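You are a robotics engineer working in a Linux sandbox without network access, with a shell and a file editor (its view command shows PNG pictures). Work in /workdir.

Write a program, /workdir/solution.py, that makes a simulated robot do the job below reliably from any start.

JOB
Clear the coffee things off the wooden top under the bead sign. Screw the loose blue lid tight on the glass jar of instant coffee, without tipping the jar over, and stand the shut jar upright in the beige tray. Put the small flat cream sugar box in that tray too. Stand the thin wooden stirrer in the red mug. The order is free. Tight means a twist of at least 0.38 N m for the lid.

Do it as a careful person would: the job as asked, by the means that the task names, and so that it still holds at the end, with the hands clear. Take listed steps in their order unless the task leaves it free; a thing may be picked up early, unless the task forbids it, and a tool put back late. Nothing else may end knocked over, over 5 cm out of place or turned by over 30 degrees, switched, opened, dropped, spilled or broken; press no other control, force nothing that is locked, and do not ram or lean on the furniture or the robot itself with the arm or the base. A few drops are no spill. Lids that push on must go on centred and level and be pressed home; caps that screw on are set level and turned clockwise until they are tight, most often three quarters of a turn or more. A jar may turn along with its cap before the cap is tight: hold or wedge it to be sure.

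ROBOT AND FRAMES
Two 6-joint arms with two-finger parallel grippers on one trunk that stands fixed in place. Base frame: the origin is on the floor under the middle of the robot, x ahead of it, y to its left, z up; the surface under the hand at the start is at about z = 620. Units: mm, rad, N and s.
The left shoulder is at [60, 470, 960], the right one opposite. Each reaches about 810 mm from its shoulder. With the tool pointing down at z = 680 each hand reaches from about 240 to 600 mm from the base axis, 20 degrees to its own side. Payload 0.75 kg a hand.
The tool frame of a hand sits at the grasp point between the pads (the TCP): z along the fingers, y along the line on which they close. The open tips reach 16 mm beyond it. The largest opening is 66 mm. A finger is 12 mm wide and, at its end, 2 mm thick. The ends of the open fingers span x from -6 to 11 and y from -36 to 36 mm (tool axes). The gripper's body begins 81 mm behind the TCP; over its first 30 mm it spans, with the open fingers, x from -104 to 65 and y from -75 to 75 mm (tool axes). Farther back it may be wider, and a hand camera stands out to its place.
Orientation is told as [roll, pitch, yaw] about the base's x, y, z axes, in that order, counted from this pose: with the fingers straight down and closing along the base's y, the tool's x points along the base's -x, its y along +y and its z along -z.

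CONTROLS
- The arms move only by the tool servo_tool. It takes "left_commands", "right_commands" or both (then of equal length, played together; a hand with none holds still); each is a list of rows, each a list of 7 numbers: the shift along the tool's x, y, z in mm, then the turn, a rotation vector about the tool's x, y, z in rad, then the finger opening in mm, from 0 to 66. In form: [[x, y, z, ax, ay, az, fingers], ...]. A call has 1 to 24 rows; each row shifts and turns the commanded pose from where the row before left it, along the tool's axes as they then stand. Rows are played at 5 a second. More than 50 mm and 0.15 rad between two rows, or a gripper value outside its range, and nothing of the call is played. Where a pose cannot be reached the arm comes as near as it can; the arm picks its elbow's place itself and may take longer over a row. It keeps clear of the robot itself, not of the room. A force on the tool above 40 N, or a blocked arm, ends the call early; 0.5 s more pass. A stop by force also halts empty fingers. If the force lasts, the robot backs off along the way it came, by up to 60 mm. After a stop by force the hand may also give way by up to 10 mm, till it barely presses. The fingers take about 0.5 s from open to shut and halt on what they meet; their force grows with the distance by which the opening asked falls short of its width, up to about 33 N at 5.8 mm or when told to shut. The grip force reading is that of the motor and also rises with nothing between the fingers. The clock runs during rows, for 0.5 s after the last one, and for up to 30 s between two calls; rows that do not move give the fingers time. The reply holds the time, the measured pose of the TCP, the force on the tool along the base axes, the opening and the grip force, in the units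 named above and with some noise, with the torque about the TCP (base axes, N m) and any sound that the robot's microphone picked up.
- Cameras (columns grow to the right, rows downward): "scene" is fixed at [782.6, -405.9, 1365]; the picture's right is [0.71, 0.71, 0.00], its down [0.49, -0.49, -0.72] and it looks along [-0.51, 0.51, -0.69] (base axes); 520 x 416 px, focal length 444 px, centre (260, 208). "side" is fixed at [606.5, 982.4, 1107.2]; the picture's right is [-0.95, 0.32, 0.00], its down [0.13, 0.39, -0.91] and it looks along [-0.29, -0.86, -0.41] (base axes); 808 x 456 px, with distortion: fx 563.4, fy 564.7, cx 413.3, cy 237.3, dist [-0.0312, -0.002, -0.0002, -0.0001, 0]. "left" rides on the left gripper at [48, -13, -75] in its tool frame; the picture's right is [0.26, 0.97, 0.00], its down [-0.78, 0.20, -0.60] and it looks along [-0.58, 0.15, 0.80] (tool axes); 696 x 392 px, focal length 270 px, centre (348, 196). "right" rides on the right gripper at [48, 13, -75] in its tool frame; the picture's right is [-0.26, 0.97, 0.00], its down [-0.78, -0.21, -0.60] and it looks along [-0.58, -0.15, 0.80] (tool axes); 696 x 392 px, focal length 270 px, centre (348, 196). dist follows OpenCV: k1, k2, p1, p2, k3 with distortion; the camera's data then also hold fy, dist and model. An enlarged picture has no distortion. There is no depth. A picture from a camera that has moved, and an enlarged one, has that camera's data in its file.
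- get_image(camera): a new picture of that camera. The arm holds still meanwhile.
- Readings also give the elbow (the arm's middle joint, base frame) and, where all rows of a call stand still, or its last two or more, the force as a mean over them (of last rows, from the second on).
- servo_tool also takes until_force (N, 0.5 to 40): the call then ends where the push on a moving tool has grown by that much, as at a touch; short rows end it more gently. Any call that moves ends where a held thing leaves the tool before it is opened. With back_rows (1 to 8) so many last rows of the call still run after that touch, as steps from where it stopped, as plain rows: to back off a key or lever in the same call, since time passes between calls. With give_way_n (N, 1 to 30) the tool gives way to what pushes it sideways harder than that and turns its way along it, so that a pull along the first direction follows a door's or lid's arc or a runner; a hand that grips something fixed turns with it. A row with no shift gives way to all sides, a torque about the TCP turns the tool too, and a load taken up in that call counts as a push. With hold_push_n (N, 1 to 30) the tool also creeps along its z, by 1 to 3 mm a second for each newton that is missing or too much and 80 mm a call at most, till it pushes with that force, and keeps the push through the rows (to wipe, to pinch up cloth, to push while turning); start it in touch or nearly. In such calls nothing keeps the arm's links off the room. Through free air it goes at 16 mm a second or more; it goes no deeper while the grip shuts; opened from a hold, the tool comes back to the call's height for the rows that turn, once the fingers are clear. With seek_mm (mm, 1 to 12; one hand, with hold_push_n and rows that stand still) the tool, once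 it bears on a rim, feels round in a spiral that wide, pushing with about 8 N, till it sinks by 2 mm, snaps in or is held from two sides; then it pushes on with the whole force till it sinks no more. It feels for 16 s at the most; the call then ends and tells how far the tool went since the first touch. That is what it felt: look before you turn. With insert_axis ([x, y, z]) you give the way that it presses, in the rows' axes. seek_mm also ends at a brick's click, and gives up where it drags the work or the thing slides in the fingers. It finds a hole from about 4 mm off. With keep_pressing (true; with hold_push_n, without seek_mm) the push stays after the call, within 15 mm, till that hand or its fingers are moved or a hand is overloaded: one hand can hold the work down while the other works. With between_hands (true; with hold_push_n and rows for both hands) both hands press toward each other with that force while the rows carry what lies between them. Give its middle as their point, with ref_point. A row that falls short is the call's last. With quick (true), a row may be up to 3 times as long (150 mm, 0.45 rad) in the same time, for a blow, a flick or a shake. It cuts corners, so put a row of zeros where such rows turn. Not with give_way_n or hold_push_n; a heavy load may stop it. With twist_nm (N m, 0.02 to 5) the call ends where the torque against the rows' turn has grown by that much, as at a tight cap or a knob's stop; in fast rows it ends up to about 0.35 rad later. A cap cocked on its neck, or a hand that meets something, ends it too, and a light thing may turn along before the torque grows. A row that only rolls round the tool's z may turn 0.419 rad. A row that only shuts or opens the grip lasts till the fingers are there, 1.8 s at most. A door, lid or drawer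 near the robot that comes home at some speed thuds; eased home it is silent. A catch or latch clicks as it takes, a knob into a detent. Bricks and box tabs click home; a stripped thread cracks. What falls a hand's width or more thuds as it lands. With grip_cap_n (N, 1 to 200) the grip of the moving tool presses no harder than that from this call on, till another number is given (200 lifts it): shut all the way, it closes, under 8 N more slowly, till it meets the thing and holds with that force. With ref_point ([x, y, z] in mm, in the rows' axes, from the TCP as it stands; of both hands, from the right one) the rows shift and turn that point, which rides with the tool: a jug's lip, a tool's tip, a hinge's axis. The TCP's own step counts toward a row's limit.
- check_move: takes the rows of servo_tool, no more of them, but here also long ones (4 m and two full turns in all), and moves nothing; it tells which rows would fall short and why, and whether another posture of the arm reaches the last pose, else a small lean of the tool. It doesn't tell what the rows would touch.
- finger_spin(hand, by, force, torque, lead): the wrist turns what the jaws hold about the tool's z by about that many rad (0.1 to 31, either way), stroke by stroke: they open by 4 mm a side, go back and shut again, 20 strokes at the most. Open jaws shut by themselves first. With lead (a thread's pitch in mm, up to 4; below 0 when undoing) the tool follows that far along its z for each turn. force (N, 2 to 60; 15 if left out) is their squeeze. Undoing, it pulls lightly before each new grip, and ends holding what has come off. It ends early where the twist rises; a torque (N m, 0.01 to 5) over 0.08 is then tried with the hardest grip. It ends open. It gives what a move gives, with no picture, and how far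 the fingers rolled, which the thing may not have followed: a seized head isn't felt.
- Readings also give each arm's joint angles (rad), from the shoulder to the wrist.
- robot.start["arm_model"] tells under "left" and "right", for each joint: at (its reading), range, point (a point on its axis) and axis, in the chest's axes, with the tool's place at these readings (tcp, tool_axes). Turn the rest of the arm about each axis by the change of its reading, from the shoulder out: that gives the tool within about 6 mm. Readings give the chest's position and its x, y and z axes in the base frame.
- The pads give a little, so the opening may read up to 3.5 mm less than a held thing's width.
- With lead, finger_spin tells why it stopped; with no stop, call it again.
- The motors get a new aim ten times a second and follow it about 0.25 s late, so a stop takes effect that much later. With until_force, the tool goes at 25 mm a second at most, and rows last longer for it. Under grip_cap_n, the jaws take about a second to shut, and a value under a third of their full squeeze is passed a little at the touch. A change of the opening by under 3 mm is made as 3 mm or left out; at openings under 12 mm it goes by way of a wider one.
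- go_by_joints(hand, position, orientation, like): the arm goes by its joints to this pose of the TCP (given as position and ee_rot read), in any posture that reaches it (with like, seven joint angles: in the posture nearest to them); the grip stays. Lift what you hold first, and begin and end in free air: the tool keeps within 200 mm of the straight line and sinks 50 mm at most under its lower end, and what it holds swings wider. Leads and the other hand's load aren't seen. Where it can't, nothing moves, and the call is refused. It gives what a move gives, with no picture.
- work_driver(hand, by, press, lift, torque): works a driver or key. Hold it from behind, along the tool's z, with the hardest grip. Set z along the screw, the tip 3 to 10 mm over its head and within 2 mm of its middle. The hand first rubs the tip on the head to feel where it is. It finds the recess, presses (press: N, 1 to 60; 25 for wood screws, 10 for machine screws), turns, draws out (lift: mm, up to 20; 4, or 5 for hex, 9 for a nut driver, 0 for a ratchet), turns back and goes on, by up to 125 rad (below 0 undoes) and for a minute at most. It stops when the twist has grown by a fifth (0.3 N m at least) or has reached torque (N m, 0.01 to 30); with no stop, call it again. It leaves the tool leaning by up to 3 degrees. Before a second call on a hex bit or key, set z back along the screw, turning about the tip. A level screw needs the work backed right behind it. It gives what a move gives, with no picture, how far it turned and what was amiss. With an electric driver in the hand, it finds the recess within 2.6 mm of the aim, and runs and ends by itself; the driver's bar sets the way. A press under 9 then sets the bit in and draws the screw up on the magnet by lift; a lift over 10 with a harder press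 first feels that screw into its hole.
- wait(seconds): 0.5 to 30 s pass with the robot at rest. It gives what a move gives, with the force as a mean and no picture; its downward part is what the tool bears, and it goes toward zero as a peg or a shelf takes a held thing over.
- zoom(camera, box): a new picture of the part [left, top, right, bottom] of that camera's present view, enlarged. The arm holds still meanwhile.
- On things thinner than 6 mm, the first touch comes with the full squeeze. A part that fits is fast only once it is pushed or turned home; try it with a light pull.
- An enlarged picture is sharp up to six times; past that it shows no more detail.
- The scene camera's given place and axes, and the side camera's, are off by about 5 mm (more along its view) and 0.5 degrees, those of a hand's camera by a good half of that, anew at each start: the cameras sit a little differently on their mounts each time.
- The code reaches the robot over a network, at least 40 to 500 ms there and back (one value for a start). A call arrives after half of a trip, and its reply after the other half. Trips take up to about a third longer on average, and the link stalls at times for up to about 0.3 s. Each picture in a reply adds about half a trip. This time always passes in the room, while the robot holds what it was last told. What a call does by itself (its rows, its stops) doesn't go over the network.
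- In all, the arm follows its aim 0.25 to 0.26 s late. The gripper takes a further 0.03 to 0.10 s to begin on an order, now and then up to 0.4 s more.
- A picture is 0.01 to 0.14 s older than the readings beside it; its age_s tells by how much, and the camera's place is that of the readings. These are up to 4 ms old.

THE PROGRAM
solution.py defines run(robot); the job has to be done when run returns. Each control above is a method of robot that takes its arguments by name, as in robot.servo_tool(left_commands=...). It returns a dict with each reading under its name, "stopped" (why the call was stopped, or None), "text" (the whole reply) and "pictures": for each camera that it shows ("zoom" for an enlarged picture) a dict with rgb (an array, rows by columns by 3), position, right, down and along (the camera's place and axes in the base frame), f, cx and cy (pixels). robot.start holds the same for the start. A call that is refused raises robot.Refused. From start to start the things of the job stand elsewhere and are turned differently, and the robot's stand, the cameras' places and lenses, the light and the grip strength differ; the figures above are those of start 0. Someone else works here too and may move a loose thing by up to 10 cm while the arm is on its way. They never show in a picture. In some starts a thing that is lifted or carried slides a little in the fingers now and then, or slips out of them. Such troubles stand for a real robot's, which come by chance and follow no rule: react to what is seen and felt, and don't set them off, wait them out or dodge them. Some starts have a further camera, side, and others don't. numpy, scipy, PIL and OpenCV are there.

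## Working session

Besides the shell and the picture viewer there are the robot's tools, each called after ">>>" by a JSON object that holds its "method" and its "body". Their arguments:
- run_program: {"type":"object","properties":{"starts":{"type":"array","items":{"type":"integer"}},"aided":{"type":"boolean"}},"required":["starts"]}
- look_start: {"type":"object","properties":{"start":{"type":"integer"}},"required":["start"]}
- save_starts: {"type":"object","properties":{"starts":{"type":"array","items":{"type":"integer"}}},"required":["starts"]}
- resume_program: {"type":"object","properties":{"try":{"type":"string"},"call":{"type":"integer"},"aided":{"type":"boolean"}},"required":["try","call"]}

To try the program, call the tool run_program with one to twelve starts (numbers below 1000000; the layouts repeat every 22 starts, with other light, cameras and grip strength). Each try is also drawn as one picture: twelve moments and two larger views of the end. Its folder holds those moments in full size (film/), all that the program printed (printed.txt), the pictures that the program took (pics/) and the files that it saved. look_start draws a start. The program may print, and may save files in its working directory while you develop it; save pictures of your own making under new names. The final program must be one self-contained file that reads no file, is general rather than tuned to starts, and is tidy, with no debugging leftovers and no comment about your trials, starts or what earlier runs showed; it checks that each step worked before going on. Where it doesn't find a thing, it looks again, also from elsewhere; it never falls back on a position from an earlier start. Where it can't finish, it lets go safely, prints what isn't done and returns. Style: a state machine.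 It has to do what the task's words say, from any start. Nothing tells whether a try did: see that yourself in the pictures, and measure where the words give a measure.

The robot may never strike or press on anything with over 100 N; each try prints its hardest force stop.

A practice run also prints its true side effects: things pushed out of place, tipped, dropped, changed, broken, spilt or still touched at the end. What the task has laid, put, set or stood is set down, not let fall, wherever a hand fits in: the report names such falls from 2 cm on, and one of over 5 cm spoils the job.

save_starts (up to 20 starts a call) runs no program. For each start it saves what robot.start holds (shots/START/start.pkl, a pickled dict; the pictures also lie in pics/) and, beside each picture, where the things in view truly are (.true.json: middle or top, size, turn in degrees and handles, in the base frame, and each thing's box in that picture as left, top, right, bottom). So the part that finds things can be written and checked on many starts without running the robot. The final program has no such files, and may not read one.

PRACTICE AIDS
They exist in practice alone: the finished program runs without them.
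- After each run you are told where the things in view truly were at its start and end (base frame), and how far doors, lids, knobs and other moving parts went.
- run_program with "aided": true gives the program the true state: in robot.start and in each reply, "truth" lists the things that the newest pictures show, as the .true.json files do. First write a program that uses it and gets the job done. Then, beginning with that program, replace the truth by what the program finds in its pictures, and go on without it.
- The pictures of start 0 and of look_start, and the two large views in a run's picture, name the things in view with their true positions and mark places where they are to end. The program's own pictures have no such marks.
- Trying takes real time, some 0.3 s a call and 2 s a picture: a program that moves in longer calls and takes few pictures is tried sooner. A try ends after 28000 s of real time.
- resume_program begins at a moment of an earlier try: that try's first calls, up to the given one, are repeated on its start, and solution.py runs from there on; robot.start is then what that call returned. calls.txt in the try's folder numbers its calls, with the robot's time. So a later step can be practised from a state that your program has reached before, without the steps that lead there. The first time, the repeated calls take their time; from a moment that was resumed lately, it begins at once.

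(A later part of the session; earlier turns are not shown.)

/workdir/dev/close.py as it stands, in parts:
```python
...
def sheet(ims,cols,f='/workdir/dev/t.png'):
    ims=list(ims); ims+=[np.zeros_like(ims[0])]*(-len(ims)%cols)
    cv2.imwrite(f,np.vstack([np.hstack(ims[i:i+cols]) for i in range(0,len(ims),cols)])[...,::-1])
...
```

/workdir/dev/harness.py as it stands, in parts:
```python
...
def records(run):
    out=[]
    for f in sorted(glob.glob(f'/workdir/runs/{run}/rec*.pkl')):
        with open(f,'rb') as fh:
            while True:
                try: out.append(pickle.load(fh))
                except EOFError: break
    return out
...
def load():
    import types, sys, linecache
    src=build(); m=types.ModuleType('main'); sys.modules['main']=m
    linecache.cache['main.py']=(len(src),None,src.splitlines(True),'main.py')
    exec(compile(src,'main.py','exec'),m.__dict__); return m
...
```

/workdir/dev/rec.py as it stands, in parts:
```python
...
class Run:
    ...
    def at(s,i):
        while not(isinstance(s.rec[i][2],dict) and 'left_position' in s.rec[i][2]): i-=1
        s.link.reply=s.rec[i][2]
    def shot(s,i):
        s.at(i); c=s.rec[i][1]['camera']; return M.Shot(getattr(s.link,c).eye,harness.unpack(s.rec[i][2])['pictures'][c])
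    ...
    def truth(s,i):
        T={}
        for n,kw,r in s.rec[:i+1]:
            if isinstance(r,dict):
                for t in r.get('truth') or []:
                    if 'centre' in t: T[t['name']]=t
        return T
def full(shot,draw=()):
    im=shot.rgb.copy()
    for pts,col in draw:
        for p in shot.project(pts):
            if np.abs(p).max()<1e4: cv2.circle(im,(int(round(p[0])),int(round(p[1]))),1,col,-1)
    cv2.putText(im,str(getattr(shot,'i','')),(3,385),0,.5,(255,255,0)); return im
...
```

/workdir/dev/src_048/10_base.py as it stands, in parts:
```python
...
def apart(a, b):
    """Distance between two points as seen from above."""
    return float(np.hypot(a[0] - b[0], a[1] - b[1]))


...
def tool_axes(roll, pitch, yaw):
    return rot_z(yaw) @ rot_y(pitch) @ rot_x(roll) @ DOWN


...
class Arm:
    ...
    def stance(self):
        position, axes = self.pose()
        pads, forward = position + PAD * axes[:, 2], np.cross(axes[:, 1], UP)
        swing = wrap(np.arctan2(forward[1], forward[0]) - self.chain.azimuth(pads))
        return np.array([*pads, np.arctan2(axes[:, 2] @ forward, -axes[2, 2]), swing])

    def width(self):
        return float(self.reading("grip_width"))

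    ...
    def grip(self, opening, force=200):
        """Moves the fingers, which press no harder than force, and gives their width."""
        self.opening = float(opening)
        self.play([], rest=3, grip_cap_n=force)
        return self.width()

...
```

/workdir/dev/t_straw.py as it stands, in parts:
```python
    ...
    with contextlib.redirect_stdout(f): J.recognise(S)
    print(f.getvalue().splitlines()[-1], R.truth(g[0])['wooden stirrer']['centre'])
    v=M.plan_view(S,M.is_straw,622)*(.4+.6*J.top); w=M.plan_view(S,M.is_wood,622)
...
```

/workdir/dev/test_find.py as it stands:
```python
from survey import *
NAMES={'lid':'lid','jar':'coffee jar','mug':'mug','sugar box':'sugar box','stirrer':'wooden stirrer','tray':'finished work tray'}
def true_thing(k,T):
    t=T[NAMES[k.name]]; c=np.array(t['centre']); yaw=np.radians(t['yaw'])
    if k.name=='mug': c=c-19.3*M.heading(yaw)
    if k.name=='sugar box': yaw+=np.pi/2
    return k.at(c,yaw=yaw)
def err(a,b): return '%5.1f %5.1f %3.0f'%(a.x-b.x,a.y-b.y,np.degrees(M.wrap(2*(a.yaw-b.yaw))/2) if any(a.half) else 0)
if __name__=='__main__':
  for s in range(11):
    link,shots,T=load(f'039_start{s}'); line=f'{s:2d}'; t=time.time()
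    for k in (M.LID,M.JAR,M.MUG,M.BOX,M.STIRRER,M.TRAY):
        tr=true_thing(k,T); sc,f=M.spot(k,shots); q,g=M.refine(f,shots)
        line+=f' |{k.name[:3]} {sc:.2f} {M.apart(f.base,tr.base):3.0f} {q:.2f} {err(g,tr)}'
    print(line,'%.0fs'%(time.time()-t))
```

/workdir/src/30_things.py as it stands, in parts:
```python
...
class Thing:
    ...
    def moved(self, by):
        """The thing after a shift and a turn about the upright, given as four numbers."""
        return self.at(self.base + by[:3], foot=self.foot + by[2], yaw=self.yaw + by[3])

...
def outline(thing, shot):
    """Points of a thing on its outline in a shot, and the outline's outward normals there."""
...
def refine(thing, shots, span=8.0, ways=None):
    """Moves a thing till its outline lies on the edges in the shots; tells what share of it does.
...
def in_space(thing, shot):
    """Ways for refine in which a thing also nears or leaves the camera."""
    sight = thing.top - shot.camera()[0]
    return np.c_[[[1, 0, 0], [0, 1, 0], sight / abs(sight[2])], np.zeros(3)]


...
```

```bash
cd /workdir; grep -n "STEP\|Setback" runs/057_start62/log.txt | cut -c1-220; echo; grep -n "STEP\|Setback" runs/057_start64/log.txt | cut -c1-220; cat dev/trace.py | head -30
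```

```text
10:STEP 53.5 box_to_tray 24.0 Transfer [463.84  39.5  629.5    0.35  -0.23] left sugar box 85 [515.32 393.38 633.5    0.35  -0.38]
26:STEP 112.3 lid_to_jar 24.0 Transfer [294.93 158.53 772.     0.     0.  ] left jar 18 [380. 110. 772.   0.   0.]
42:STEP 167.4 lid_to_jar 24.0 Capping [310.24   8.76 634.5    0.     1.14]
61:STEP 250.2 lid_to_jar 24.0 Tightening [373.22 117.63 776.     0.     1.27]
79:STEP 339.5 jar_to_tray 24.0 Transfer [373.22 116.44 763.     0.     0.  ] left jar 58 [408.96 357.29 767.     0.     0.  ]
84:Setback: the left arm was stopped: stopped in row 8 (left hand): the held thing left the tool; the commanded pose is now the measured one.
92:STEP 394.5 jar_to_tray 24.0 Transfer [367.81 122.7  763.     0.     0.  ] left jar 58 [409.04 357.29 767.     0.     0.  ]
98:   watch mug [0.]   watch tray [0.06 0.03]Setback: the left arm was stopped: stopped in row 8 (left hand): the force on the tool passed its limit at 40 N (the readings are from after the stop); the commanded pose is n
108:STEP 466.3 jar_to_tray 24.0 Transfer [360.63 137.41 763.     0.     0.  ] left jar 58 [418.7 393.9 767.    0.    0. ]
122:STEP 523.8 stirrer_to_mug 24.0 Transfer [ 349.85 -171.32  626.5    -0.15   -0.14] right stirrer 300 [ 520.23 -129.27  746.15    1.3     0.  ]

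10:STEP 54.6 box_to_tray 24.0 Transfer [449.67 106.83 629.5    0.     1.11] left sugar box 85 [468.17 386.41 633.5    0.     0.  ]
26:STEP 118.9 lid_to_jar 24.0 Transfer [268.93  95.87 772.     0.     0.  ] left jar 18 [380. 110. 772.   0.   0.]
32:Setback: the left arm was stopped: stopped in row 1 (left hand): the held thing left the tool; the commanded pose is now the measured one.
42:STEP 174.6 lid_to_jar 24.0 Transfer [267.2   95.33 772.     0.    -0.38] left jar 18 [380. 110. 772.   0.   0.]
58:STEP 234.4 lid_to_jar 24.0 Transfer [305.82 -44.   634.5    0.    -0.38] right lid 18 [305.     5.   634.5    0.    -1.14]
74:STEP 297.0 lid_to_jar 24.0 Capping [306.71   5.58 634.5    0.     1.14]
93:STEP 378.9 lid_to_jar 24.0 Tightening [375.33 117.63 776.     0.     1.27]
111:STEP 464.4 jar_to_tray 24.0 Transfer [376.22 114.63 763.     0.     0.  ] left jar 58 [369.87 439.67 767.     0.     0.  ]
125:STEP 524.6 stirrer_to_mug 24.0 Transfer [ 365.67 -367.01  626.5    -0.35   -0.93] right stirrer 300 [ 592.37 -114.68  746.15    1.1     0.  ]
"""trace.py RUN t0 t1 name...: calls with the true places of the named things"""
import sys; sys.path.insert(0,'/workdir/dev')
import harness, numpy as np
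run,a,b=sys.argv[1],float(sys.argv[2]),float(sys.argv[3]); t=0; last={}
for i,(n,kw,r) in enumerate(harness.records(run)):
    if isinstance(r,dict) and 'time_s' in r: t=r['time_s']
    ch=''
    if isinstance(r,dict):
        for x in r.get('truth') or []:
            if 'centre' in x and any(k in x['name'] for k in sys.argv[4:]):
                v=(x['centre'],x.get('yaw'),x.get('tilt'))
                if last.get(x['name'])!=v: ch+=f" {x['name']} {v}"
                last[x['name']]=v
    if a<=t<=b:
        side=kw.get('camera') or kw.get('hand') or next((k[:-9] for k in kw if k.endswith('_commands')),'left')
        if n=='get_image' or isinstance(r,str): print(i,t,n,side,r if isinstance(r,str) else '',ch)
        elif n!='start': print(i,t,n[:5],side,len(kw.get(side+'_commands',[])),r[side+'_position'],r[side+'_force'],r[side+'_grip_width'],(r['stopped'] or '')[:100],ch)
```

```bash
cd /workdir && sed -n 79,121p runs/057_start62/log.txt | cut -c1-240; python3 dev/trace.py 057_start62 345 372 jar tray | cut -c1-260; python3 dev/trace.py 057_start62 402 445 jar tray | cut -c1-260
```

```text
STEP 339.5 jar_to_tray 24.0 Transfer [373.22 116.44 763.     0.     0.  ] left jar 58 [408.96 357.29 767.     0.     0.  ]
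   watch mug [0. 0.]   watch tray [0.]   watch jar [0.02 0.  ]   look jar q 1.00 d [-1.1  0.3  0. ] yaw 0.000
   look jar q 1.00 d [0. 0. 0.] yaw 0.000
   at grasp [-1.71  1.32 -1.11 -0.01  0.  ] [-13.8  14.    3.8]
   width 63.2 27.1
Setback: the left arm was stopped: stopped in row 8 (left hand): the held thing left the tool; the commanded pose is now the measured one.
   tray 620 score 0.85 quality 0.98 [462.  375.5 620. ]
   mug 620 score 0.46 quality 0.79 [ 513.5 -134.4  620. ]
   jar 620 score 0.66 quality 1.00 [369. 115. 620.]
   lid on jar quality 0.92 [367.8 122.7 759.6]
   sugar box 624 score 0.90 quality 1.00 [515.2 394.2 624. ]
   in mug [0.01 0.01 0.01]
   stirrer 620 score 0.94 quality 1.00 [ 308.3 -203.5  620. ]
STEP 394.5 jar_to_tray 24.0 Transfer [367.81 122.7  763.     0.     0.  ] left jar 58 [409.04 357.29 767.     0.     0.  ]
   watch mug [0. 0.]   watch tray [0. 0.]   watch jar [0.02 0.  ]   look jar q 1.00 d [-0.4  0.1  0. ] yaw 0.000
   look jar q 1.00 d [-0.3  0.   0. ] yaw 0.000
   at grasp [-0.24 -0.03 -0.13 -0.   -0.01] [-11.7  13.9   2.3]
   width 63.2 27.2
   lifted [ 0.5 -2.8 -1.8  0.   0. ] -8.16441797844169 [  7.4  -8.6 -13. ]
   watch mug [0.]   watch tray [0.06 0.03]Setback: the left arm was stopped: stopped in row 8 (left hand): the force on the tool passed its limit at 40 N (the readings are from after the stop); the commanded pose is now the measured one.
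   lifted [ 1.8 -1.7  1.7  0.  -0. ] -4.5 [ -0.6   0.3 -17.3]
   set down [ 7.16 -6.73 19.11  0.05  0.  ] [-1.3  2.  27.6]
   tray 620 score 0.85 quality 0.91 [474.  402.7 620. ]
   mug 620 score 0.46 quality 0.81 [ 513.5 -134.6  620. ]
   jar 620 score 0.65 quality 1.00 [363. 130. 620.]
   lid on jar quality 0.91 [360.6 137.4 760.4]
   sugar box 624 score 0.89 quality 1.00 [529.4 412.6 624. ]
   in mug [0.01 0.01 0.01]
   stirrer 620 score 0.93 quality 1.00 [ 308.2 -203.8  620. ]
STEP 466.3 jar_to_tray 24.0 Transfer [360.63 137.41 763.     0.     0.  ] left jar 58 [418.7 393.9 767.    0.    0. ]
   watch mug [0. 0.]   watch tray [0. 0.]   watch jar [0.02 0.  ]   look jar q 1.00 d [-0.5  0.1  0. ] yaw 0.000
   look jar q 1.00 d [-0.8  0.5  0. ] yaw 0.000
   at grasp [-0.45  1.53 -1.82 -0.   -0.  ] [-11.8  14.4   4. ]
   width 63.5 26.9
   lifted [-0.2 -0.7 -3.2 -0.  -0. ] -8.008240150294796 [ -1.2   0.3 -15.7]
   watch mug [0.]   watch tray [0.02 0.  ]   set down [-2.39  0.8  -2.02 -0.01  0.  ] [-1.   0.6  8.1]
   watch mug [0.]   watch tray [0.01 0.  ]   tray 620 score 0.62 quality 0.91 [474.  403.3 620. ]
   mug 620 score 0.46 quality 0.81 [ 513.2 -134.4  620. ]
   jar 624 score 0.68 quality 1.00 [417. 388. 624.]
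   lid on jar quality 1.00 [415.8 383.6 763.6]
   sugar box 624 score 0.78 quality 0.90 [529.5 412.2 624. ]
   in mug [0.01 0.01 0.01]
   stirrer 620 score 0.94 quality 1.00 [ 308.7 -203.1  620. ]
270 345.0 servo left 4 [359.3, 136.2, 804.7] [3.5, -2.8, 6.4] 65.9  
271 345.0 get_image left  
272 346.3 servo left 3 [357.5, 135.5, 772.7] [3.6, -3.6, 5.3] 65.9  
273 347.2 servo left 2 [357.9, 134.1, 771.1] [-9.0, 9.4, 3.3] 65.9  
274 348.2 servo left 2 [356.9, 135.8, 771.1] [9.5, -11.7, -6.6] 65.9  
275 349.8 servo left 5 [370.5, 120.3, 770.4] [-13.8, 14.0, 3.8] 65.9  
276 351.1 servo left 3 [371.3, 120.0, 770.2] [-5.4, 4.9, 6.3] 63.2   coffee jar ([373.0, 117.0, 702.0], 132.0, 0)
277 353.6 servo left 8 [371.5, 119.2, 826.2] [-6.2, 6.7, -0.8] 0.0 stopped in row 8 (left hand): the held thing left the tool; the commanded pose is now the measured o  coffee jar ([368.0, 124.0, 701.0], 131.0, 0)
278 354.8 servo left 3 [371.6, 119.1, 826.3] [-4.6, 5.9, -0.1] 0.0  
279 355.6 go_by right 0 [328.9, -333.7, 962.3] [3.8, 2.7, -3.4] 65.9  
280 357.0 servo left 3 [371.7, 118.8, 826.3] [3.4, -5.5, 0.7] 11.9  
281 358.8 servo left 6 [371.8, 118.3, 876.7] [-0.9, 1.3, -10.2] 11.9  
282 359.9 servo left 3 [371.8, 118.0, 877.6] [0.5, -0.1, -9.1] 11.9  
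283 360.7 servo left 1 [372.7, 117.3, 894.4] [1.1, 0.1, -9.2] 11.9  
284 362.0 go_by left 0 [373.9, 296.7, 943.0] [15.6, -7.5, 0.7] 11.9  
285 363.4 go_by left 0 [298.1, 406.2, 963.7] [14.0, 0.6, 2.1] 11.9  
286 364.9 servo left 3 [297.2, 406.4, 963.6] [11.0, 0.9, 2.0] 65.9  
287 367.1 go_by left 0 [337.4, 304.7, 975.7] [-15.3, 8.2, -4.4] 65.9  
288 368.1 servo left 2 [339.0, 302.3, 978.9] [-12.3, 8.5, -5.7] 65.9  
289 370.3 go_by right 0 [337.9, -221.2, 975.9] [-13.2, -10.9, -5.2] 65.9  
290 371.3 servo right 2 [339.8, -218.9, 979.2] [-12.4, -9.9, -5.7] 65.9  
291 371.3 get_image left  
292 371.3 get_image right  
318 402.8 servo left 5 [367.2, 125.1, 771.4] [-11.7, 13.9, 2.3] 65.9  
319 404.2 servo left 3 [367.5, 125.1, 771.3] [-6.1, 6.6, 4.7] 63.2   coffee jar ([368.0, 124.0, 702.0], 131.0, 0)
320 406.4 servo left 8 [366.0, 124.6, 822.3] [-1.3, 1.5, -15.9] 63.5   coffee jar ([365.0, 129.0, 734.0], 129.0, 2)
321 407.4 servo left 2 [368.1, 122.1, 827.8] [7.4, -8.6, -13.0] 63.5   coffee jar ([368.0, 126.0, 740.0], 129.0, 2)
322 410.5 servo left 13 [409.9, 358.6, 830.5] [17.6, -5.7, -12.2] 63.5   coffee jar ([408.0, 361.0, 741.0], 160.0, 1) finished work tray ([472.0, 405.0, 640.0], -171.0, 0)
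323 410.5 get_image left   coffee jar ([408.0, 362.0, 741.0], 160.0, 1)
324 410.5 get_image right  
325 411.9 servo left 3 [412.8, 359.3, 794.5] [-1.1, 0.4, 17.4] 63.5   coffee jar ([409.0, 363.0, 706.0], 160.0, 2)
326 412.9 servo left 2 [413.0, 359.3, 794.4] [-0.7, 2.1, 17.2] 63.5  
327 413.9 servo left 2 [412.7, 359.6, 794.4] [-9.2, 5.4, 17.4] 63.5   coffee jar ([409.0, 363.0, 706.0], 160.0, 1)
328 416.1 servo left 8 [417.9, 357.9, 795.0] [1.5, 0.0, 2.8] 63.5 stopped in row 8 (left hand): the force on the tool passed its limit at 40 N (the readings are from   coffee jar ([412.0, 362.0, 707.0], 160.0, 3) finished work tray ([473.0, 405.0, 640.0], -171
329 417.2 servo left 3 [417.8, 357.9, 795.1] [0.7, 0.5, 0.8] 63.5  
330 418.8 servo left 5 [419.6, 356.3, 832.4] [-0.6, 0.3, -17.3] 63.2   coffee jar ([414.0, 360.0, 744.0], 160.0, 3)
331 421.8 servo left 12 [368.8, 125.9, 833.1] [-12.6, 15.9, -3.0] 63.2   coffee jar ([363.0, 134.0, 746.0], 129.0, 5)
332 423.0 servo left 3 [370.2, 123.0, 790.7] [0.3, 0.5, 13.1] 63.2   coffee jar ([364.0, 132.0, 704.0], 129.0, 5)
333 423.9 servo left 2 [370.9, 122.7, 790.7] [-1.1, -0.5, 14.3] 63.2   coffee jar ([365.0, 131.0, 704.0], 129.0, 5)
334 424.9 servo left 2 [370.9, 122.6, 790.7] [-0.5, -0.7, 13.7] 63.2  
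335 427.1 servo left 8 [374.2, 118.6, 790.6] [-1.3, 2.0, 27.6] 63.2   coffee jar ([367.0, 129.0, 704.0], 129.0, 7)
336 427.9 go_by right 0 [329.5, -334.0, 962.4] [5.0, 1.3, -2.6] 65.9  
337 429.1 servo left 3 [369.1, 124.3, 771.9] [4.1, -1.2, 6.5] 65.9   coffee jar ([359.0, 138.0, 702.0], 129.0, 1)
338 431.2 servo left 8 [374.7, 119.0, 838.2] [-1.8, 1.1, -9.7] 65.9   coffee jar ([361.0, 138.0, 701.0], 129.0, 0)
339 432.4 servo left 3 [375.3, 118.6, 839.4] [-1.4, 1.3, -10.0] 50.0  
340 433.4 servo left 2 [374.9, 118.5, 892.5] [-0.8, 2.0, -8.8] 50.0  
341 434.7 go_by left 0 [375.9, 297.8, 940.9] [14.9, -6.3, -2.6] 50.0  
342 436.0 go_by left 0 [299.1, 406.5, 963.9] [14.4, -1.0, -0.1] 50.0  
343 437.4 servo left 3 [298.7, 407.2, 963.7] [13.7, -0.9, -0.3] 65.9  
344 439.6 go_by left 0 [337.6, 304.3, 975.8] [-13.2, 7.5, -5.4] 65.9  
345 440.6 servo left 2 [339.8, 301.3, 978.5] [-13.3, 8.0, -6.5] 65.9  
346 442.8 go_by right 0 [338.2, -221.0, 975.9] [-12.3, -10.5, -3.9] 65.9  
347 443.8 servo right 2 [340.7, -219.9, 979.5] [-12.9, -10.1, -5.3] 65.9  
348 443.8 get_image left  
349 443.8 get_image right  
```

```bash
cd /workdir/dev && cat > t_slide.py <<'E'
"""t_slide.py GLOB..: how far held things shifted in the fingers (tool axes), and where they were lost"""
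import sys,glob,os; sys.path.insert(0,'/workdir/dev')
import harness, numpy as np
M=harness.load()
for run in [os.path.basename(p) for a in sys.argv[1:] for p in sorted(glob.glob('/workdir/runs/'+a))]:
    T={}; hold={}; out=[]
    for i,(n,kw,r) in enumerate(harness.records(run)):
        if not isinstance(r,dict): continue
        now={x['name']:np.array(x['centre']) for x in r.get('truth') or [] if 'centre' in x and x['name'] in('coffee jar','lid','sugar box','wooden stirrer')}
        T.update(now)
        if 'left_position' not in r: continue
        for side in('left','right'):
            rows=kw.get(side+'_commands'); p=np.array(r[side+'_position']); A=M.tool_axes(*r[side+'_ee_rot'])
            h=hold.get(side)
            if rows and rows[-1][6]==0 and not h and r[side+'_grip_width']>1:
                name=min(T,key=lambda k:M.apart(T[k],p)+(k=='lid')*5*(T[k][2]>700)); hold[side]=h=dict(name=name,rel=A.T@(T[name]-p),max=np.zeros(3),i=i,z0=p[2],steps=[])
            elif h and (r[side+'_grip_width']<1 or rows and rows[-1][6]>0):
                lost=r[side+'_grip_width']<1
                if lost or np.abs(h['max']).max()>(4 if h['name']!='wooden stirrer' else 9): out.append(f"{h['name'][-5:]}@{h['i']} {' '.join(h['steps'])} {'LOST +%d calls, %d up'%(i-h['i'],p[2]-h['z0']) if lost else ''}")
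                hold[side]=None
            elif h and h['name'] in now:
                d=A.T@(now[h['name']]-p)-h['rel']
                if h['name']=='coffee jar': d[:2]=0
                if np.linalg.norm(d)>np.linalg.norm(h['max'])+2.5: h['max']=d; h['steps'].append(f"+{i-h['i']}:{d.round().astype(int).tolist()}".replace(' ',''))
    if out: print(run,' | '.join(out),flush=True)
E
python3 t_slide.py '044_*' '048_*' '057_*' | cut -c1-420
```

```text
044_start0 lid@140 +2:[0,-6,-1] +14:[5,-9,-1] 
044_start1 lid@93 +1:[-1,-2,0] +2:[-6,-5,1]  | lid@143 +2:[3,17,0]  | r box@335 +2:[-11,-22,-3] 
044_start10 lid@198 +2:[-6,-6,1] 
044_start15 lid@147 +2:[7,14,0] +13:[-3,18,-1] 
044_start3 e jar@93  LOST +1 calls, 22 up | lid@183 +2:[1,5,3]  | lid@233 +1:[-3,2,1] +13:[-4,7,1]  | irrer@740 +1:[-6,6,2] +5:[-13,1,3] 
044_start5 r box@52 +2:[7,2,1]  | lid@154 +2:[0,9,3]  | lid@207 +2:[3,10,1] +16:[-7,12,-1]  | irrer@371 +1:[-5,-5,3] +3:[10,15,4] +4:[5,30,3] 
044_start6 lid@192 +1:[-1,-3,1] +2:[-4,-9,-3]  | lid@242 +1:[1,-3,0] +2:[-4,-11,1] +13:[3,-14,-2]  | irrer@415  LOST +1 calls, 153 up | irrer@457 +1:[-1,-1,3] +2:[1,3,6] +3:[4,10,8] +4:[7,20,8] +7:[8,23,8] 
044_start7 lid@189 +2:[-1,-6,0]  | e jar@322  LOST +3 calls, 2 up
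044_start8 e jar@527  LOST +1 calls, 1 up
044_start9 lid@142 +2:[0,4,0]  | lid@193 +2:[-5,-4,3] +13:[0,-10,0]  | r box@780 +1:[3,1,1] +5:[-5,-3,1] 
048_start12 r box@67 +1:[3,-1,0] +3:[7,-13,0]  | e jar@114  LOST +3 calls, 25 up | lid@229 +2:[-3,-13,0] +13:[9,-17,-1] 
048_start13 r box@50 +3:[0,1,6]  | irrer@362 +1:[11,-6,-2] +2:[0,-14,5] +4:[9,-33,6] +7:[9,-42,6] 
048_start14 r box@47 +1:[1,1,4] +7:[-6,-4,3]  | e jar@97 +3:[0,0,5]  | lid@145 +2:[1,-6,1]  | lid@243 +2:[-10,-1,0]  | e jar@364  LOST +3 calls, 57 up | irrer@424 +1:[-6,2,6] +4:[-12,11,2] +7:[-13,15,2] 
048_start16 lid@198 +3:[4,-1,-1]  | irrer@369 +2:[0,-4,3] +4:[4,-10,5] 
048_start17 lid@149 +2:[2,0,2] +3:[0,10,3] +19:[-10,10,3]  | r box@328 +3:[9,2,6] 
048_start18 r box@47 +3:[4,1,5]  | e jar@264  LOST +1 calls, 41 up
048_start19 irrer@368 +2:[0,-3,3] +3:[2,-12,5] +4:[9,-38,5] 
048_start2 lid@145 +2:[5,0,1]  | lid@198 +2:[-1,7,1] +13:[-6,8,-1]  | irrer@354 +1:[4,0,-1] +2:[4,4,4] +3:[7,11,3] +8:[4,17,-4] 
048_start20 lid@140 +5:[2,1,6]  | irrer@349 +1:[-3,-1,2] +2:[1,0,8] +3:[4,7,9] +5:[-6,17,10] 
048_start21 lid@95 +3:[0,5,0]  | lid@146 +1:[-4,0,2] +2:[-2,8,2] +7:[-6,7,6] +14:[-10,11,1]  | r box@354 +2:[7,-3,0] +3:[10,2,3]  | irrer@401 +1:[-9,1,4] +3:[0,-18,-2] +4:[-4,-34,-4] +7:[-4,-44,-5] 
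057_start46 lid@133 +3:[6,0,1]  | lid@188 +2:[-1,7,0]  | r box@354 +3:[2,5,3]  | irrer@405 +1:[4,-1,-2] +2:[5,5,5] +3:[8,12,3] +8:[5,17,-4] 
057_start56 lid@100 +2:[-5,-13,1] +16:[7,-17,-1]  | r box@272 +2:[0,-9,9]  | irrer@357 +1:[-6,-5,4] +4:[14,-19,-7] +5:[1,-37,-6] +8:[0,-44,-6] 
057_start57 r box@48 +1:[1,1,3] +3:[2,2,12]  | lid@151 +3:[1,8,-3]  | irrer@370 +1:[10,-3,1] +2:[0,-13,5] +4:[10,-32,4] +7:[9,-37,4] 
057_start58 r box@47 +4:[-3,-4,-1] +7:[-7,-4,-1]  | lid@148 +3:[8,0,0]  | lid@201 +2:[0,-9,-1] +15:[7,-9,-1]  | irrer@370 +1:[-3,1,-1] +3:[-3,8,-5] +4:[-8,11,-6] +7:[-8,15,-5] 
057_start60 irrer@373 +2:[-1,-5,3] +4:[4,-10,5] +7:[3,-13,4] 
057_start61 lid@148 +2:[0,10,1] +16:[-10,10,-1]  | r box@319 +3:[8,1,5] 
057_start62 e jar@276  LOST +1 calls, 56 up | e jar@319 +1:[0,0,19]  | irrer@425 +3:[0,4,1] +4:[1,8,1] +8:[1,10,1] 
057_start63 irrer@374 +2:[1,-3,3] +3:[2,-11,6] +4:[8,-35,5] 
057_start64 e jar@98 +1:[0,0,22] LOST +2 calls, 22 up | lid@197 +2:[-5,1,0] 
057_start65 lid@155 +1:[-3,1,-1] +2:[-1,8,0] +17:[-8,10,-2]  | r box@376 +4:[9,-3,0]  | irrer@427 +1:[-9,2,2] +3:[2,-17,-7] +4:[-3,-32,-9] +7:[-3,-42,-10] 
057_start66 lid@211 +1:[3,-1,0] +3:[1,-5,-1] +15:[5,-8,-4]  | irrer@445 +1:[-1,-3,0] +4:[4,-6,-3] +5:[-2,-13,-1] 
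057_start72 lid@144 +3:[-6,-1,0]  | lid@197 +2:[-1,-10,-1] +13:[6,-14,-3]  | irrer@361 +2:[1,2,5] +3:[3,9,7] +4:[6,17,7] +7:[7,21,7] 
```

```bash
cd /workdir && sed -n 26,32p runs/057_start64/log.txt | cut -c1-200; python3 dev/trace.py 057_start64 128 138 jar | cut -c1-220; echo; python3 dev/trace.py 048_start14 552 562 jar tray | cut -c1-240; cat dev/rec.py | head -40; cat dev/close.py
```

```text
STEP 118.9 lid_to_jar 24.0 Transfer [268.93  95.87 772.     0.     0.  ] left jar 18 [380. 110. 772.   0.   0.]
   watch jar [0.08]   watch mug [0. 0.]   watch tray [0.]   look jar q 0.63 d [-0.9 -0.8  0. ] yaw 0.000
   look jar q 0.59 d [0. 0. 0.] yaw 0.000
   at grasp [ 1.98 -1.36  0.84  0.01 -0.01] [-9.3 13.5  2.7]
   width 59.4 32.9
   lifted [ 0.7 -4.7  4.6  0.   0. ] -4.5 [-0.8  3.9 -8.5]
Setback: the left arm was stopped: stopped in row 1 (left hand): the held thing left the tool; the commanded pose is now the measured one.
96 128.6 servo left 3 [260.2, 116.0, 779.9] [4.6, -3.5, 5.2] 66.1  
97 130.2 servo left 5 [273.4, 95.2, 780.3] [-9.3, 13.5, 2.7] 66.1  
98 131.6 servo left 3 [274.0, 94.3, 780.2] [-3.3, 5.5, 5.6] 59.4   coffee jar ([272.0, 99.0, 702.0], 90.0, 0)
99 132.7 servo left 3 [274.8, 89.6, 802.0] [-0.8, 3.9, -8.5] 59.9   coffee jar ([270.0, 99.0, 702.0], 90.0, 0)
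100 133.9 servo left 6 [277.8, 90.2, 802.6] [-1.9, 2.2, -0.7] 0.0 stopped in row 1 (left hand): the held thing left the tool; the commanded pose is now the measured o  coffee jar ([270.0, 99.0, 701.0], 90.0, 0)
101 135.0 servo left 3 [277.8, 90.2, 802.7] [-1.5, 2.3, -1.2] 0.0  
102 135.9 go_by right 0 [335.8, -331.4, 964.7] [4.8, 0.3, -4.2] 66.1  
103 137.2 servo left 3 [277.8, 90.1, 802.7] [-1.1, 2.0, 0.2] 12.0  

363 553.3 servo left 5 [372.4, 89.7, 789.1] [-11.0, 12.9, 2.8] 66.0   coffee jar ([376.0, 93.0, 701.0], 82.0, 0)
364 554.8 servo left 3 [372.9, 89.7, 789.6] [-5.5, 7.8, 4.2] 63.3   coffee jar ([376.0, 93.0, 702.0], 82.0, 0)
365 557.0 servo left 7 [372.2, 89.9, 841.2] [0.4, -1.5, -15.7] 63.3   coffee jar ([375.0, 94.0, 753.0], 82.0, 1)
366 558.2 servo left 2 [372.9, 88.7, 843.7] [2.7, -2.9, -14.8] 63.3   coffee jar ([376.0, 93.0, 755.0], 82.0, 0)
367 561.4 servo left 15 [352.7, 266.3, 847.5] [0.4, 0.0, -1.4] 0.0 stopped in row 10 (left hand): the held thing left the tool; the commanded pose is now the measured   coffee jar ([389.0, 309.0, 663.0], 169.0, 90) finished work tray ([334.
from close import *
from test_find import NAMES
class Run:
    def __init__(s,run):
        s.link,s.survey,_=load(run); s.rec=harness.records(run)
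    def at(s,i):
        while not(isinstance(s.rec[i][2],dict) and 'left_position' in s.rec[i][2]): i-=1
        s.link.reply=s.rec[i][2]
    def shot(s,i):
        s.at(i); c=s.rec[i][1]['camera']; return M.Shot(getattr(s.link,c).eye,harness.unpack(s.rec[i][2])['pictures'][c])
    def shots(s,a,b):
        out=[]; t=0
        for i,(n,kw,r) in enumerate(s.rec):
            if isinstance(r,dict) and 'time_s' in r: t=r['time_s']
            if n=='get_image' and a<=t<=b: out.append(s.shot(i)); out[-1].i=i
        return out
    def truth(s,i):
        T={}
        for n,kw,r in s.rec[:i+1]:
            if isinstance(r,dict):
                for t in r.get('truth') or []:
                    if 'centre' in t: T[t['name']]=t
        return T
def full(shot,draw=()):
    im=shot.rgb.copy()
    for pts,col in draw:
        for p in shot.project(pts):
            if np.abs(p).max()<1e4: cv2.circle(im,(int(round(p[0])),int(round(p[1]))),1,col,-1)
    cv2.putText(im,str(getattr(shot,'i','')),(3,385),0,.5,(255,255,0)); return im
if __name__=='__main__':
    import sys
    R=Run(sys.argv[1]); S=R.shots(float(sys.argv[2]),float(sys.argv[3])); print([s.i for s in S]); k=float(sys.argv[4]) if sys.argv[4:] else 1
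    sheet([cv2.resize(full(s),None,fx=k,fy=k,interpolation=cv2.INTER_AREA) for s in S],int(2/k))
from survey import *
import cv2, truth as TR
from test_find import true_thing, err
KINDS=(M.LID,M.JAR,M.MUG,M.BOX,M.STIRRER,M.TRAY)
def later_shots(run,link,skip=16):
    out=[]; n=0
    for i,(name,kw,r) in enumerate(harness.records(run)):
        if name not in('get_image','zoom','start') and not isinstance(r,str): link.reply=r
        if name in('get_image',) and kw['camera'] in('left','right'):
            n+=1
            if n>skip:
                arm=getattr(link,kw['camera']); out.append((i,M.Shot(arm.eye,harness.unpack(r)['pictures'][kw['camera']])))
    return out
def crop(shot,point,half=70,zoom=4,draw=()):
    c=shot.project(np.array(point)); x0,y0=int(c[0])-half,int(c[1])-half
    A=np.array([[zoom,0,-(x0)*zoom+ (zoom-1)/2],[0,zoom,-(y0)*zoom+(zoom-1)/2]],float)
    im=cv2.warpAffine(shot.rgb,A,(2*half*zoom,2*half*zoom),flags=cv2.INTER_CUBIC)
    for pts,col in draw:
        for p in shot.project(pts)@A[:,:2].T+A[:,2]:
            if np.abs(p).max()<1e4: cv2.circle(im,(int(round(p[0])),int(round(p[1]))),1,col,-1)
    return im
def sheet(ims,cols,f='/workdir/dev/t.png'):
    ims=list(ims); ims+=[np.zeros_like(ims[0])]*(-len(ims)%cols)
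    cv2.imwrite(f,np.vstack([np.hstack(ims[i:i+cols]) for i in range(0,len(ims),cols)])[...,::-1])
def world(run):
    link,shots,T=load(run); T=T or TR.load(int(run.split('start')[1])%22)[1]; f=f'/workdir/runs/{run}/W.pkl'
    if not os.path.exists(f): pickle.dump({k.name:(t.x,t.y,t.yaw) for k in KINDS for t in [M.refine(M.spot(k,shots)[1],shots)[1]]},open(f,'wb'))
    P=pickle.load(open(f,'rb')); W={k.name:k.at(P[k.name],yaw=P[k.name][2]) for k in KINDS}
    return link,shots,T,W
if __name__=='__main__':
    ims=[]
    for s in range(6):
        run=f'040_start{s}'; link,shots,T,W=world(run); L=later_shots(run,link)
        j=W['jar']; sh=L[2][1]
        print(s,[ (k.name[:3],err(W[k.name],true_thing(k,T))) for k in KINDS[:5]])
        ims.append(crop(sh,j.base+[0,0,130],half=75,zoom=3,draw=[(j.ring(163,-10)[::2],(0,255,0)),(j.ring(111)[::2],(255,0,0))]))
    sheet(ims,3)
```

```bash
cd /workdir/dev && cat > t_sag.py <<'E'
"""t_sag.py GLOB: measured slide of held round things in the shots taken while they are held"""
from rec import *
import glob, io, contextlib, dataclasses
ims=[]
for run in [os.path.basename(p) for a in sys.argv[1:] for p in sorted(glob.glob('/workdir/runs/'+a))]:
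    with contextlib.redirect_stdout(io.StringIO()): R=Run(run)
    opening={'left':66,'right':66}; out=[]; rel={}
    for i,(n,kw,r) in enumerate(R.rec):
        if not isinstance(r,dict): continue
        for side in opening:
            if side+'_commands' in kw: opening[side]=kw[side+'_commands'][-1][6]
        if n!='get_image' or opening[kw['camera']]>0: continue
        R.at(i); arm=getattr(R.link,kw['camera']); w=arm.width()
        if w<56: continue
        T=R.truth(i); pads=arm.stance()[:3]; jar,lid=np.array(T['coffee jar']['centre']),np.array(T['lid']['centre'])
        if M.apart(jar,pads)<25 and jar[2]>703 and (lid[2]-jar[2]<76 or M.apart(lid,jar)>30):
            shut=M.apart(lid,jar)<10; k=dataclasses.replace(M.SHUT_JAR,grip=dataclasses.replace(M.SHUT_JAR.grip,height=143 if run>'057' else 156)) if shut else M.JAR; foot=jar[2]-81.5
        elif M.apart(lid,pads)<25 and M.apart(lid,jar)>30: k=M.LID; foot=lid[2]-13
        else: continue
        sh=R.shot(i); t=k.at(pads,foot=pads[2]-k.grip.height)
        t0=time.time()
        ways=M.in_space(t,sh)*[[.5],[.5],[1]]
        q,s=M.refine(t.moved(np.array([0,0,-9,0])),[sh],16,np.c_[np.diag([.4,.4,1]),np.zeros(3)])
        out.append(f"{i}:{k.name}{k.height:.0f} q{q:.2f} {(s.base-t.base).round(1)} true {foot-t.foot:.1f}")
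        if q<.5 or abs(s.foot-foot)>4 or abs(foot-t.foot)>8: ims.append(full(sh,[(M.outline(s,sh)[0],(0,255,0))]))
    print(run,' | '.join(out),flush=True)
if ims: sheet([cv2.resize(x,None,fx=.7,fy=.7) for x in ims[:9]],3)
E
rm -f t.png; python3 t_sag.py '057_*' | cut -c1-330
```

```text
057_start46 89:jar163 q0.89 [0.4 1.1 0.8] true -0.4 | 138:lid26 q0.94 [-0.4  1.9 -1. ] true 0.1 | 142:lid26 q0.72 [ 0.7  0.6 -1. ] true 0.1 | 310:jar167 q0.63 [ 4.4  0.4 -1.9] true -0.7 | 314:jar167 q0.63 [ 3.9  0.  -1.6] true 0.4
057_start56 51:jar163 q0.96 [ 0.1 -0.5  2.3] true 1.2 | 223:jar167 q0.86 [-0.4 -0.2 -1. ] true -1.1 | 227:jar167 q0.90 [-0.4 -0.4 -1. ] true 0.1
057_start57 106:jar163 q0.94 [0.8 0.  2.3] true 2.1 | 156:lid26 q0.66 [-0.5  2.8 -0.1] true 0.2 | 160:lid26 q0.75 [-1.7  5.1 -1.6] true 0.8 | 327:jar167 q0.68 [ 5.  -0.4 -3.1] true -1.5 | 331:jar167 q0.68 [ 5.2 -1.1 -3.4] true -0.7
057_start58 101:jar163 q0.94 [-0.2  1.4 -1.3] true -1.8 | 153:lid26 q0.85 [ 0.7  1.4 -0.4] true 0.0 | 157:lid26 q0.94 [0.7 1.3 0.5] true 0.4 | 326:jar167 q0.64 [ 2.4 -0.1 -3.1] true -1.5 | 330:jar167 q0.99 [-0.4 -0.6 -1.3] true -0.2
057_start60 104:jar163 q0.96 [ 0.6  0.4 -0.7] true 0.1 | 156:lid26 q0.94 [-0.4  0.7  0.8] true 1.0 | 160:lid26 q0.84 [-0.6  0.7 -0.1] true 0.3 | 328:jar167 q0.66 [ 4.6  0.  -0.4] true 2.1 | 332:jar167 q0.68 [ 5.  -0.5 -1.3] true 2.0
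057_start61 51:jar163 q0.64 [ -1.3   0.9 -26.5] true 1.3 | 100:lid26 q0.71 [ 2.8  0.1 -1.3] true -0.1 | 104:lid26 q0.80 [ 2.8  0.  -1. ] true -0.3 | 275:jar167 q0.67 [ 2.   0.4 -1. ] true -0.4 | 279:jar167 q0.66 [ 1.9  0.4 -1.3] true -0.1
057_start62 98:jar163 q0.94 [-0.2  0.6  1.1] true -0.2 | 323:jar167 q0.52 [ -0.2   1.4 -21.7] true -18.3 | 380:jar167 q0.59 [ 7.5 -1.1 -0.1] true 2.3 | 384:jar167 q0.97 [ 3.9 -1.2  1.1] true 2.5
057_start63 102:jar163 q0.94 [-0.2 -0.1 -0.1] true -1.4 | 151:lid26 q0.93 [-0.4  0.   1.1] true 0.9 | 155:lid26 q0.41 [ 1.5  7.  -1.3] true -0.2 | 330:jar167 q0.62 [ 6.3 -0.5 -2.2] true -0.9 | 334:jar167 q0.55 [ 2.8 -0.9 -2.8] true -0.2
057_start64 147:jar163 q0.93 [ 1.3 -1.3  1.4] true 2.3 | 201:lid26 q0.69 [ 1.8  0.4 -1. ] true 0.9 | 205:lid26 q0.64 [ 4.1 -1.2 -3.4] true 0.2 | 375:jar167 q0.64 [ 4.4 -0.4 -3.1] true -0.2 | 379:jar167 q0.91 [ 1.8 -1.1 -1.9] true -0.1
057_start65 52:jar163 q0.35 [  0.1  -0.6 -26.8] true 2.9 | 105:lid26 q0.94 [ 2.8 -0.8 -0.4] true 0.8 | 109:lid26 q0.82 [ 2.8 -0.7 -1. ] true 1.2 | 279:jar167 q0.61 [ 3.6 -0.8 -0.7] true 1.3 | 283:jar167 q0.64 [ 3.6 -0.9 -1. ] true 2.4
057_start66 107:jar163 q0.92 [ 1.3 -1.7 -9.3] true -9.3 | 159:jar163 q0.93 [ 1.2 -1.9  2.3] true 2.6 | 274:jar167 q0.60 [  3.1  -4.9 -14.6] true -12.1 | 397:jar167 q0.66 [ 5.  0. -1.] true 1.9 | 401:jar167 q0.66 [ 5.1 -0.9 -1.3] true 1.8
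057_start72 99:jar163 q0.97 [-1.4  1.5  0.2] true -0.3 | 149:lid26 q0.96 [ 0.7  0.9 -0.4] true 0.2 | 153:lid26 q0.78 [ 0.7  0.2 -0.4] true 0.7 | 317:jar167 q0.67 [ 6.8 -0.4 -1. ] true 1.2 | 321:jar167 q0.68 [ 6.8 -0.5 -1.6] true 1.2
```

```bash
cd /workdir/dev && python3 - <<'E'
s=open('t_sag.py').read()
s=s.replace("""        ways=M.in_space(t,sh)*[[.5],[.5],[1]]
        q,s=M.refine(t.moved(np.array([0,0,-9,0])),[sh],16,np.c_[np.diag([.4,.4,1]),np.zeros(3)])
        out.append(f"{i}:{k.name}{k.height:.0f} q{q:.2f} {(s.base-t.base).round(1)} true {foot-t.foot:.1f}")
""","""        lows=[t.moved(np.array([0,0,-d,0])) for d in (0,9,18)]
        fits=[M.refine(x,[sh],6,M.in_space(x,sh)) for x in lows]; q,s=max(fits,key=lambda f:f[0])
        out.append(f"{k.height:.0f} q{np.round([f[0] for f in fits],2)} {s.foot-t.foot:.1f}/{foot-t.foot:.1f}".replace('0.','.'))
""")
open('t_sag.py','w').write(s)
E
rm -f t.png; python3 t_sag.py '057_*' '048_*' | cut -c1-230
```

```text
057_start46 163 q[.9  .56 .31] .8/-.4 | 26 q[1.   .61 .38] -.3/.1 | 26 q[.99 .65 .36] .0/.1 | 167 q[.9  .6  .33] -.2/-.7 | 167 q[.85 .52 .32] .0/.4
057_start56 163 q[.96 .39 .27] 2.2/1.2 | 167 q[.92 .57 .36] -.7/-1.1 | 167 q[.89 .62 .4 ] -.6/.1
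057_start57 163 q[.93 .43 .36] 2.3/2.1 | 26 q[1.   .44 .27] .4/.2 | 26 q[.92 .48 .3 ] .4/.8 | 167 q[.9  .61 .33] -1.1/-1.5 | 167 q[.94 .95 .33] -1.7/-.7
057_start58 163 q[.94 .92 .3 ] -1.1/-1.8 | 26 q[1.   .62 .32] .4/.0 | 26 q[.96 .59 .36] .6/.4 | 167 q[.91 .65 .41] -.8/-1.5 | 167 q[.89 .66 .38] -.9/-.2
057_start60 163 q[.96 .94 .3 ] -.6/.1 | 26 q[1.   .56 .35] 1.1/1.0 | 26 q[.98 .7  .35] .4/.3 | 167 q[.81 .54 .31] 1.7/2.1 | 167 q[.88 .55 .36] 1.1/2.0
057_start61 163 q[.58 .35 .57] -1.2/1.3 | 26 q[.99 .92 .36] -.6/-.1 | 26 q[.98 .8  .32] -.2/-.3 | 167 q[.91 .62 .37] .1/-.4 | 167 q[.97 .7  .34] -.4/-.1
057_start62 163 q[.94 .55 .29] 1.1/-.2 | 167 q[.23 .39 .98] -18.3/-18.3 | 167 q[.92 .4  .25] 2.1/2.3 | 167 q[.95 .4  .27] 1.6/2.5
057_start63 163 q[.95 .84 .38] -.1/-1.4 | 26 q[.91 .39 .18] 1.0/.9 | 26 q[.39 .07 .09] -1.6/-.2 | 167 q[.93 .47 .29] -.6/-.9 | 167 q[.99 .48 .3 ] -.9/-.2
057_start64 163 q[.92 .5  .42] 1.3/2.3 | 26 q[1.   .81 .35] -.1/.9 | 26 q[.97 .57 .36] -.4/.2 | 167 q[.91 .98 .38] -1.7/-.2 | 167 q[.91 .93 .4 ] -1.7/-.1
057_start65 163 q[.44 .48 .37] -12.4/2.9 | 26 q[.98 .69 .38] .2/.8 | 26 q[.99 .8  .34] -.2/1.2 | 167 q[.9  .53 .39] 1.6/1.3 | 167 q[.93 .52 .36] 1.1/2.4
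057_start66 163 q[.61 .92 .89] -9.3/-9.3 | 163 q[.93 .51 .48] 2.1/2.6 | 167 q[.36 .93 .92] -11.9/-12.1 | 167 q[.94 .51 .34] 1.1/1.9 | 167 q[.94 .53 .35] .8/1.8
057_start72 163 q[.98 .54 .35] .2/-.3 | 26 q[.98 .74 .39] -.2/.2 | 26 q[.94 .61 .35] -.1/.7 | 167 q[.9  .38 .28] .7/1.2 | 167 q[.93 .42 .28] .2/1.2
048_start12 163 q[.96 .87 .31] -.2/-.9 | 167 q[.91 .58 .35] .9/1.3 | 167 q[.9  .56 .36] .4/1.8
048_start13 163 q[.95 .4  .3 ] 1.6/.9 | 26 q[1.   .42 .27] 1.4/1.5 | 26 q[.97 .52 .3 ] 1.1/1.2 | 167 q[.94 .96 .42] -1.7/-1.5 | 167 q[.95 .96 .42] -1.7/-1.0
048_start14 163 q[.94 .94 .31] -3.9/-3.8 | 26 q[.95 .75 .29] -1.9/-.9 | 26 q[.99 .47 .32] -1.3/-.9 | 26 q[1.   .41 .19] .9/1.5 | 26 q[1.   .49 .24] 1.1/.9
048_start16 163 q[.94 .72 .25] .9/.1 | 26 q[1.   .46 .27] 1.1/1.2 | 26 q[.99 .47 .33] 1.3/1.2 | 167 q[.91 .9  .44] -2.9/-3.1 | 167 q[.89 .91 .44] -3.0/-2.5
048_start17 163 q[.62 .37 .57] -.7/1.6 | 26 q[1.   .68 .32] -.2/.3 | 26 q[1.   .7  .36] -.1/-.3 | 167 q[.93 .93 .45] -2.0/-1.7 | 167 q[.86 .7  .41] -.7/-.5
048_start18 163 q[.95 .69 .3 ] .2/-.6 | 167 q[.89 .91 .42] -1.7/-1.0 | 167 q[.88 .92 .43] -1.7/-.9
048_start19 163 q[.93 .5  .31] .4/-1.0 | 26 q[.9  .33 .16] 2.0/1.4 | 26 q[.65 .12 .06] 1.7/1.4 | 167 q[.97 .54 .31] .9/-.5 | 167 q[.95 .54 .32] .6/.5
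048_start2 163 q[.9  .56 .34] 1.3/1.4 | 26 q[.96 .75 .36] -.3/-.0 | 26 q[.98 .72 .38] -.1/.1 | 167 q[.89 .66 .37] .2/.1 | 167 q[.87 .51 .32] 2.4/3.1
048_start20 163 q[.91 .73 .27] -.1/-.4 | 26 q[1.   .77 .29] .0/.2 | 26 q[1.   1.   .46] -4.0/-3.9 | 167 q[.9  .66 .42] .6/.7 | 167 q[.9  .61 .42] -.3/1.0
048_start21 163 q[.49 .65 .48] -8.3/.6 | 26 q[1.   .53 .33] 1.7/2.0 | 26 q[1.   .48 .35] 1.4/2.1 | 167 q[.91 .57 .38] .9/1.6 | 167 q[.9  .59 .39] .4/1.2
```

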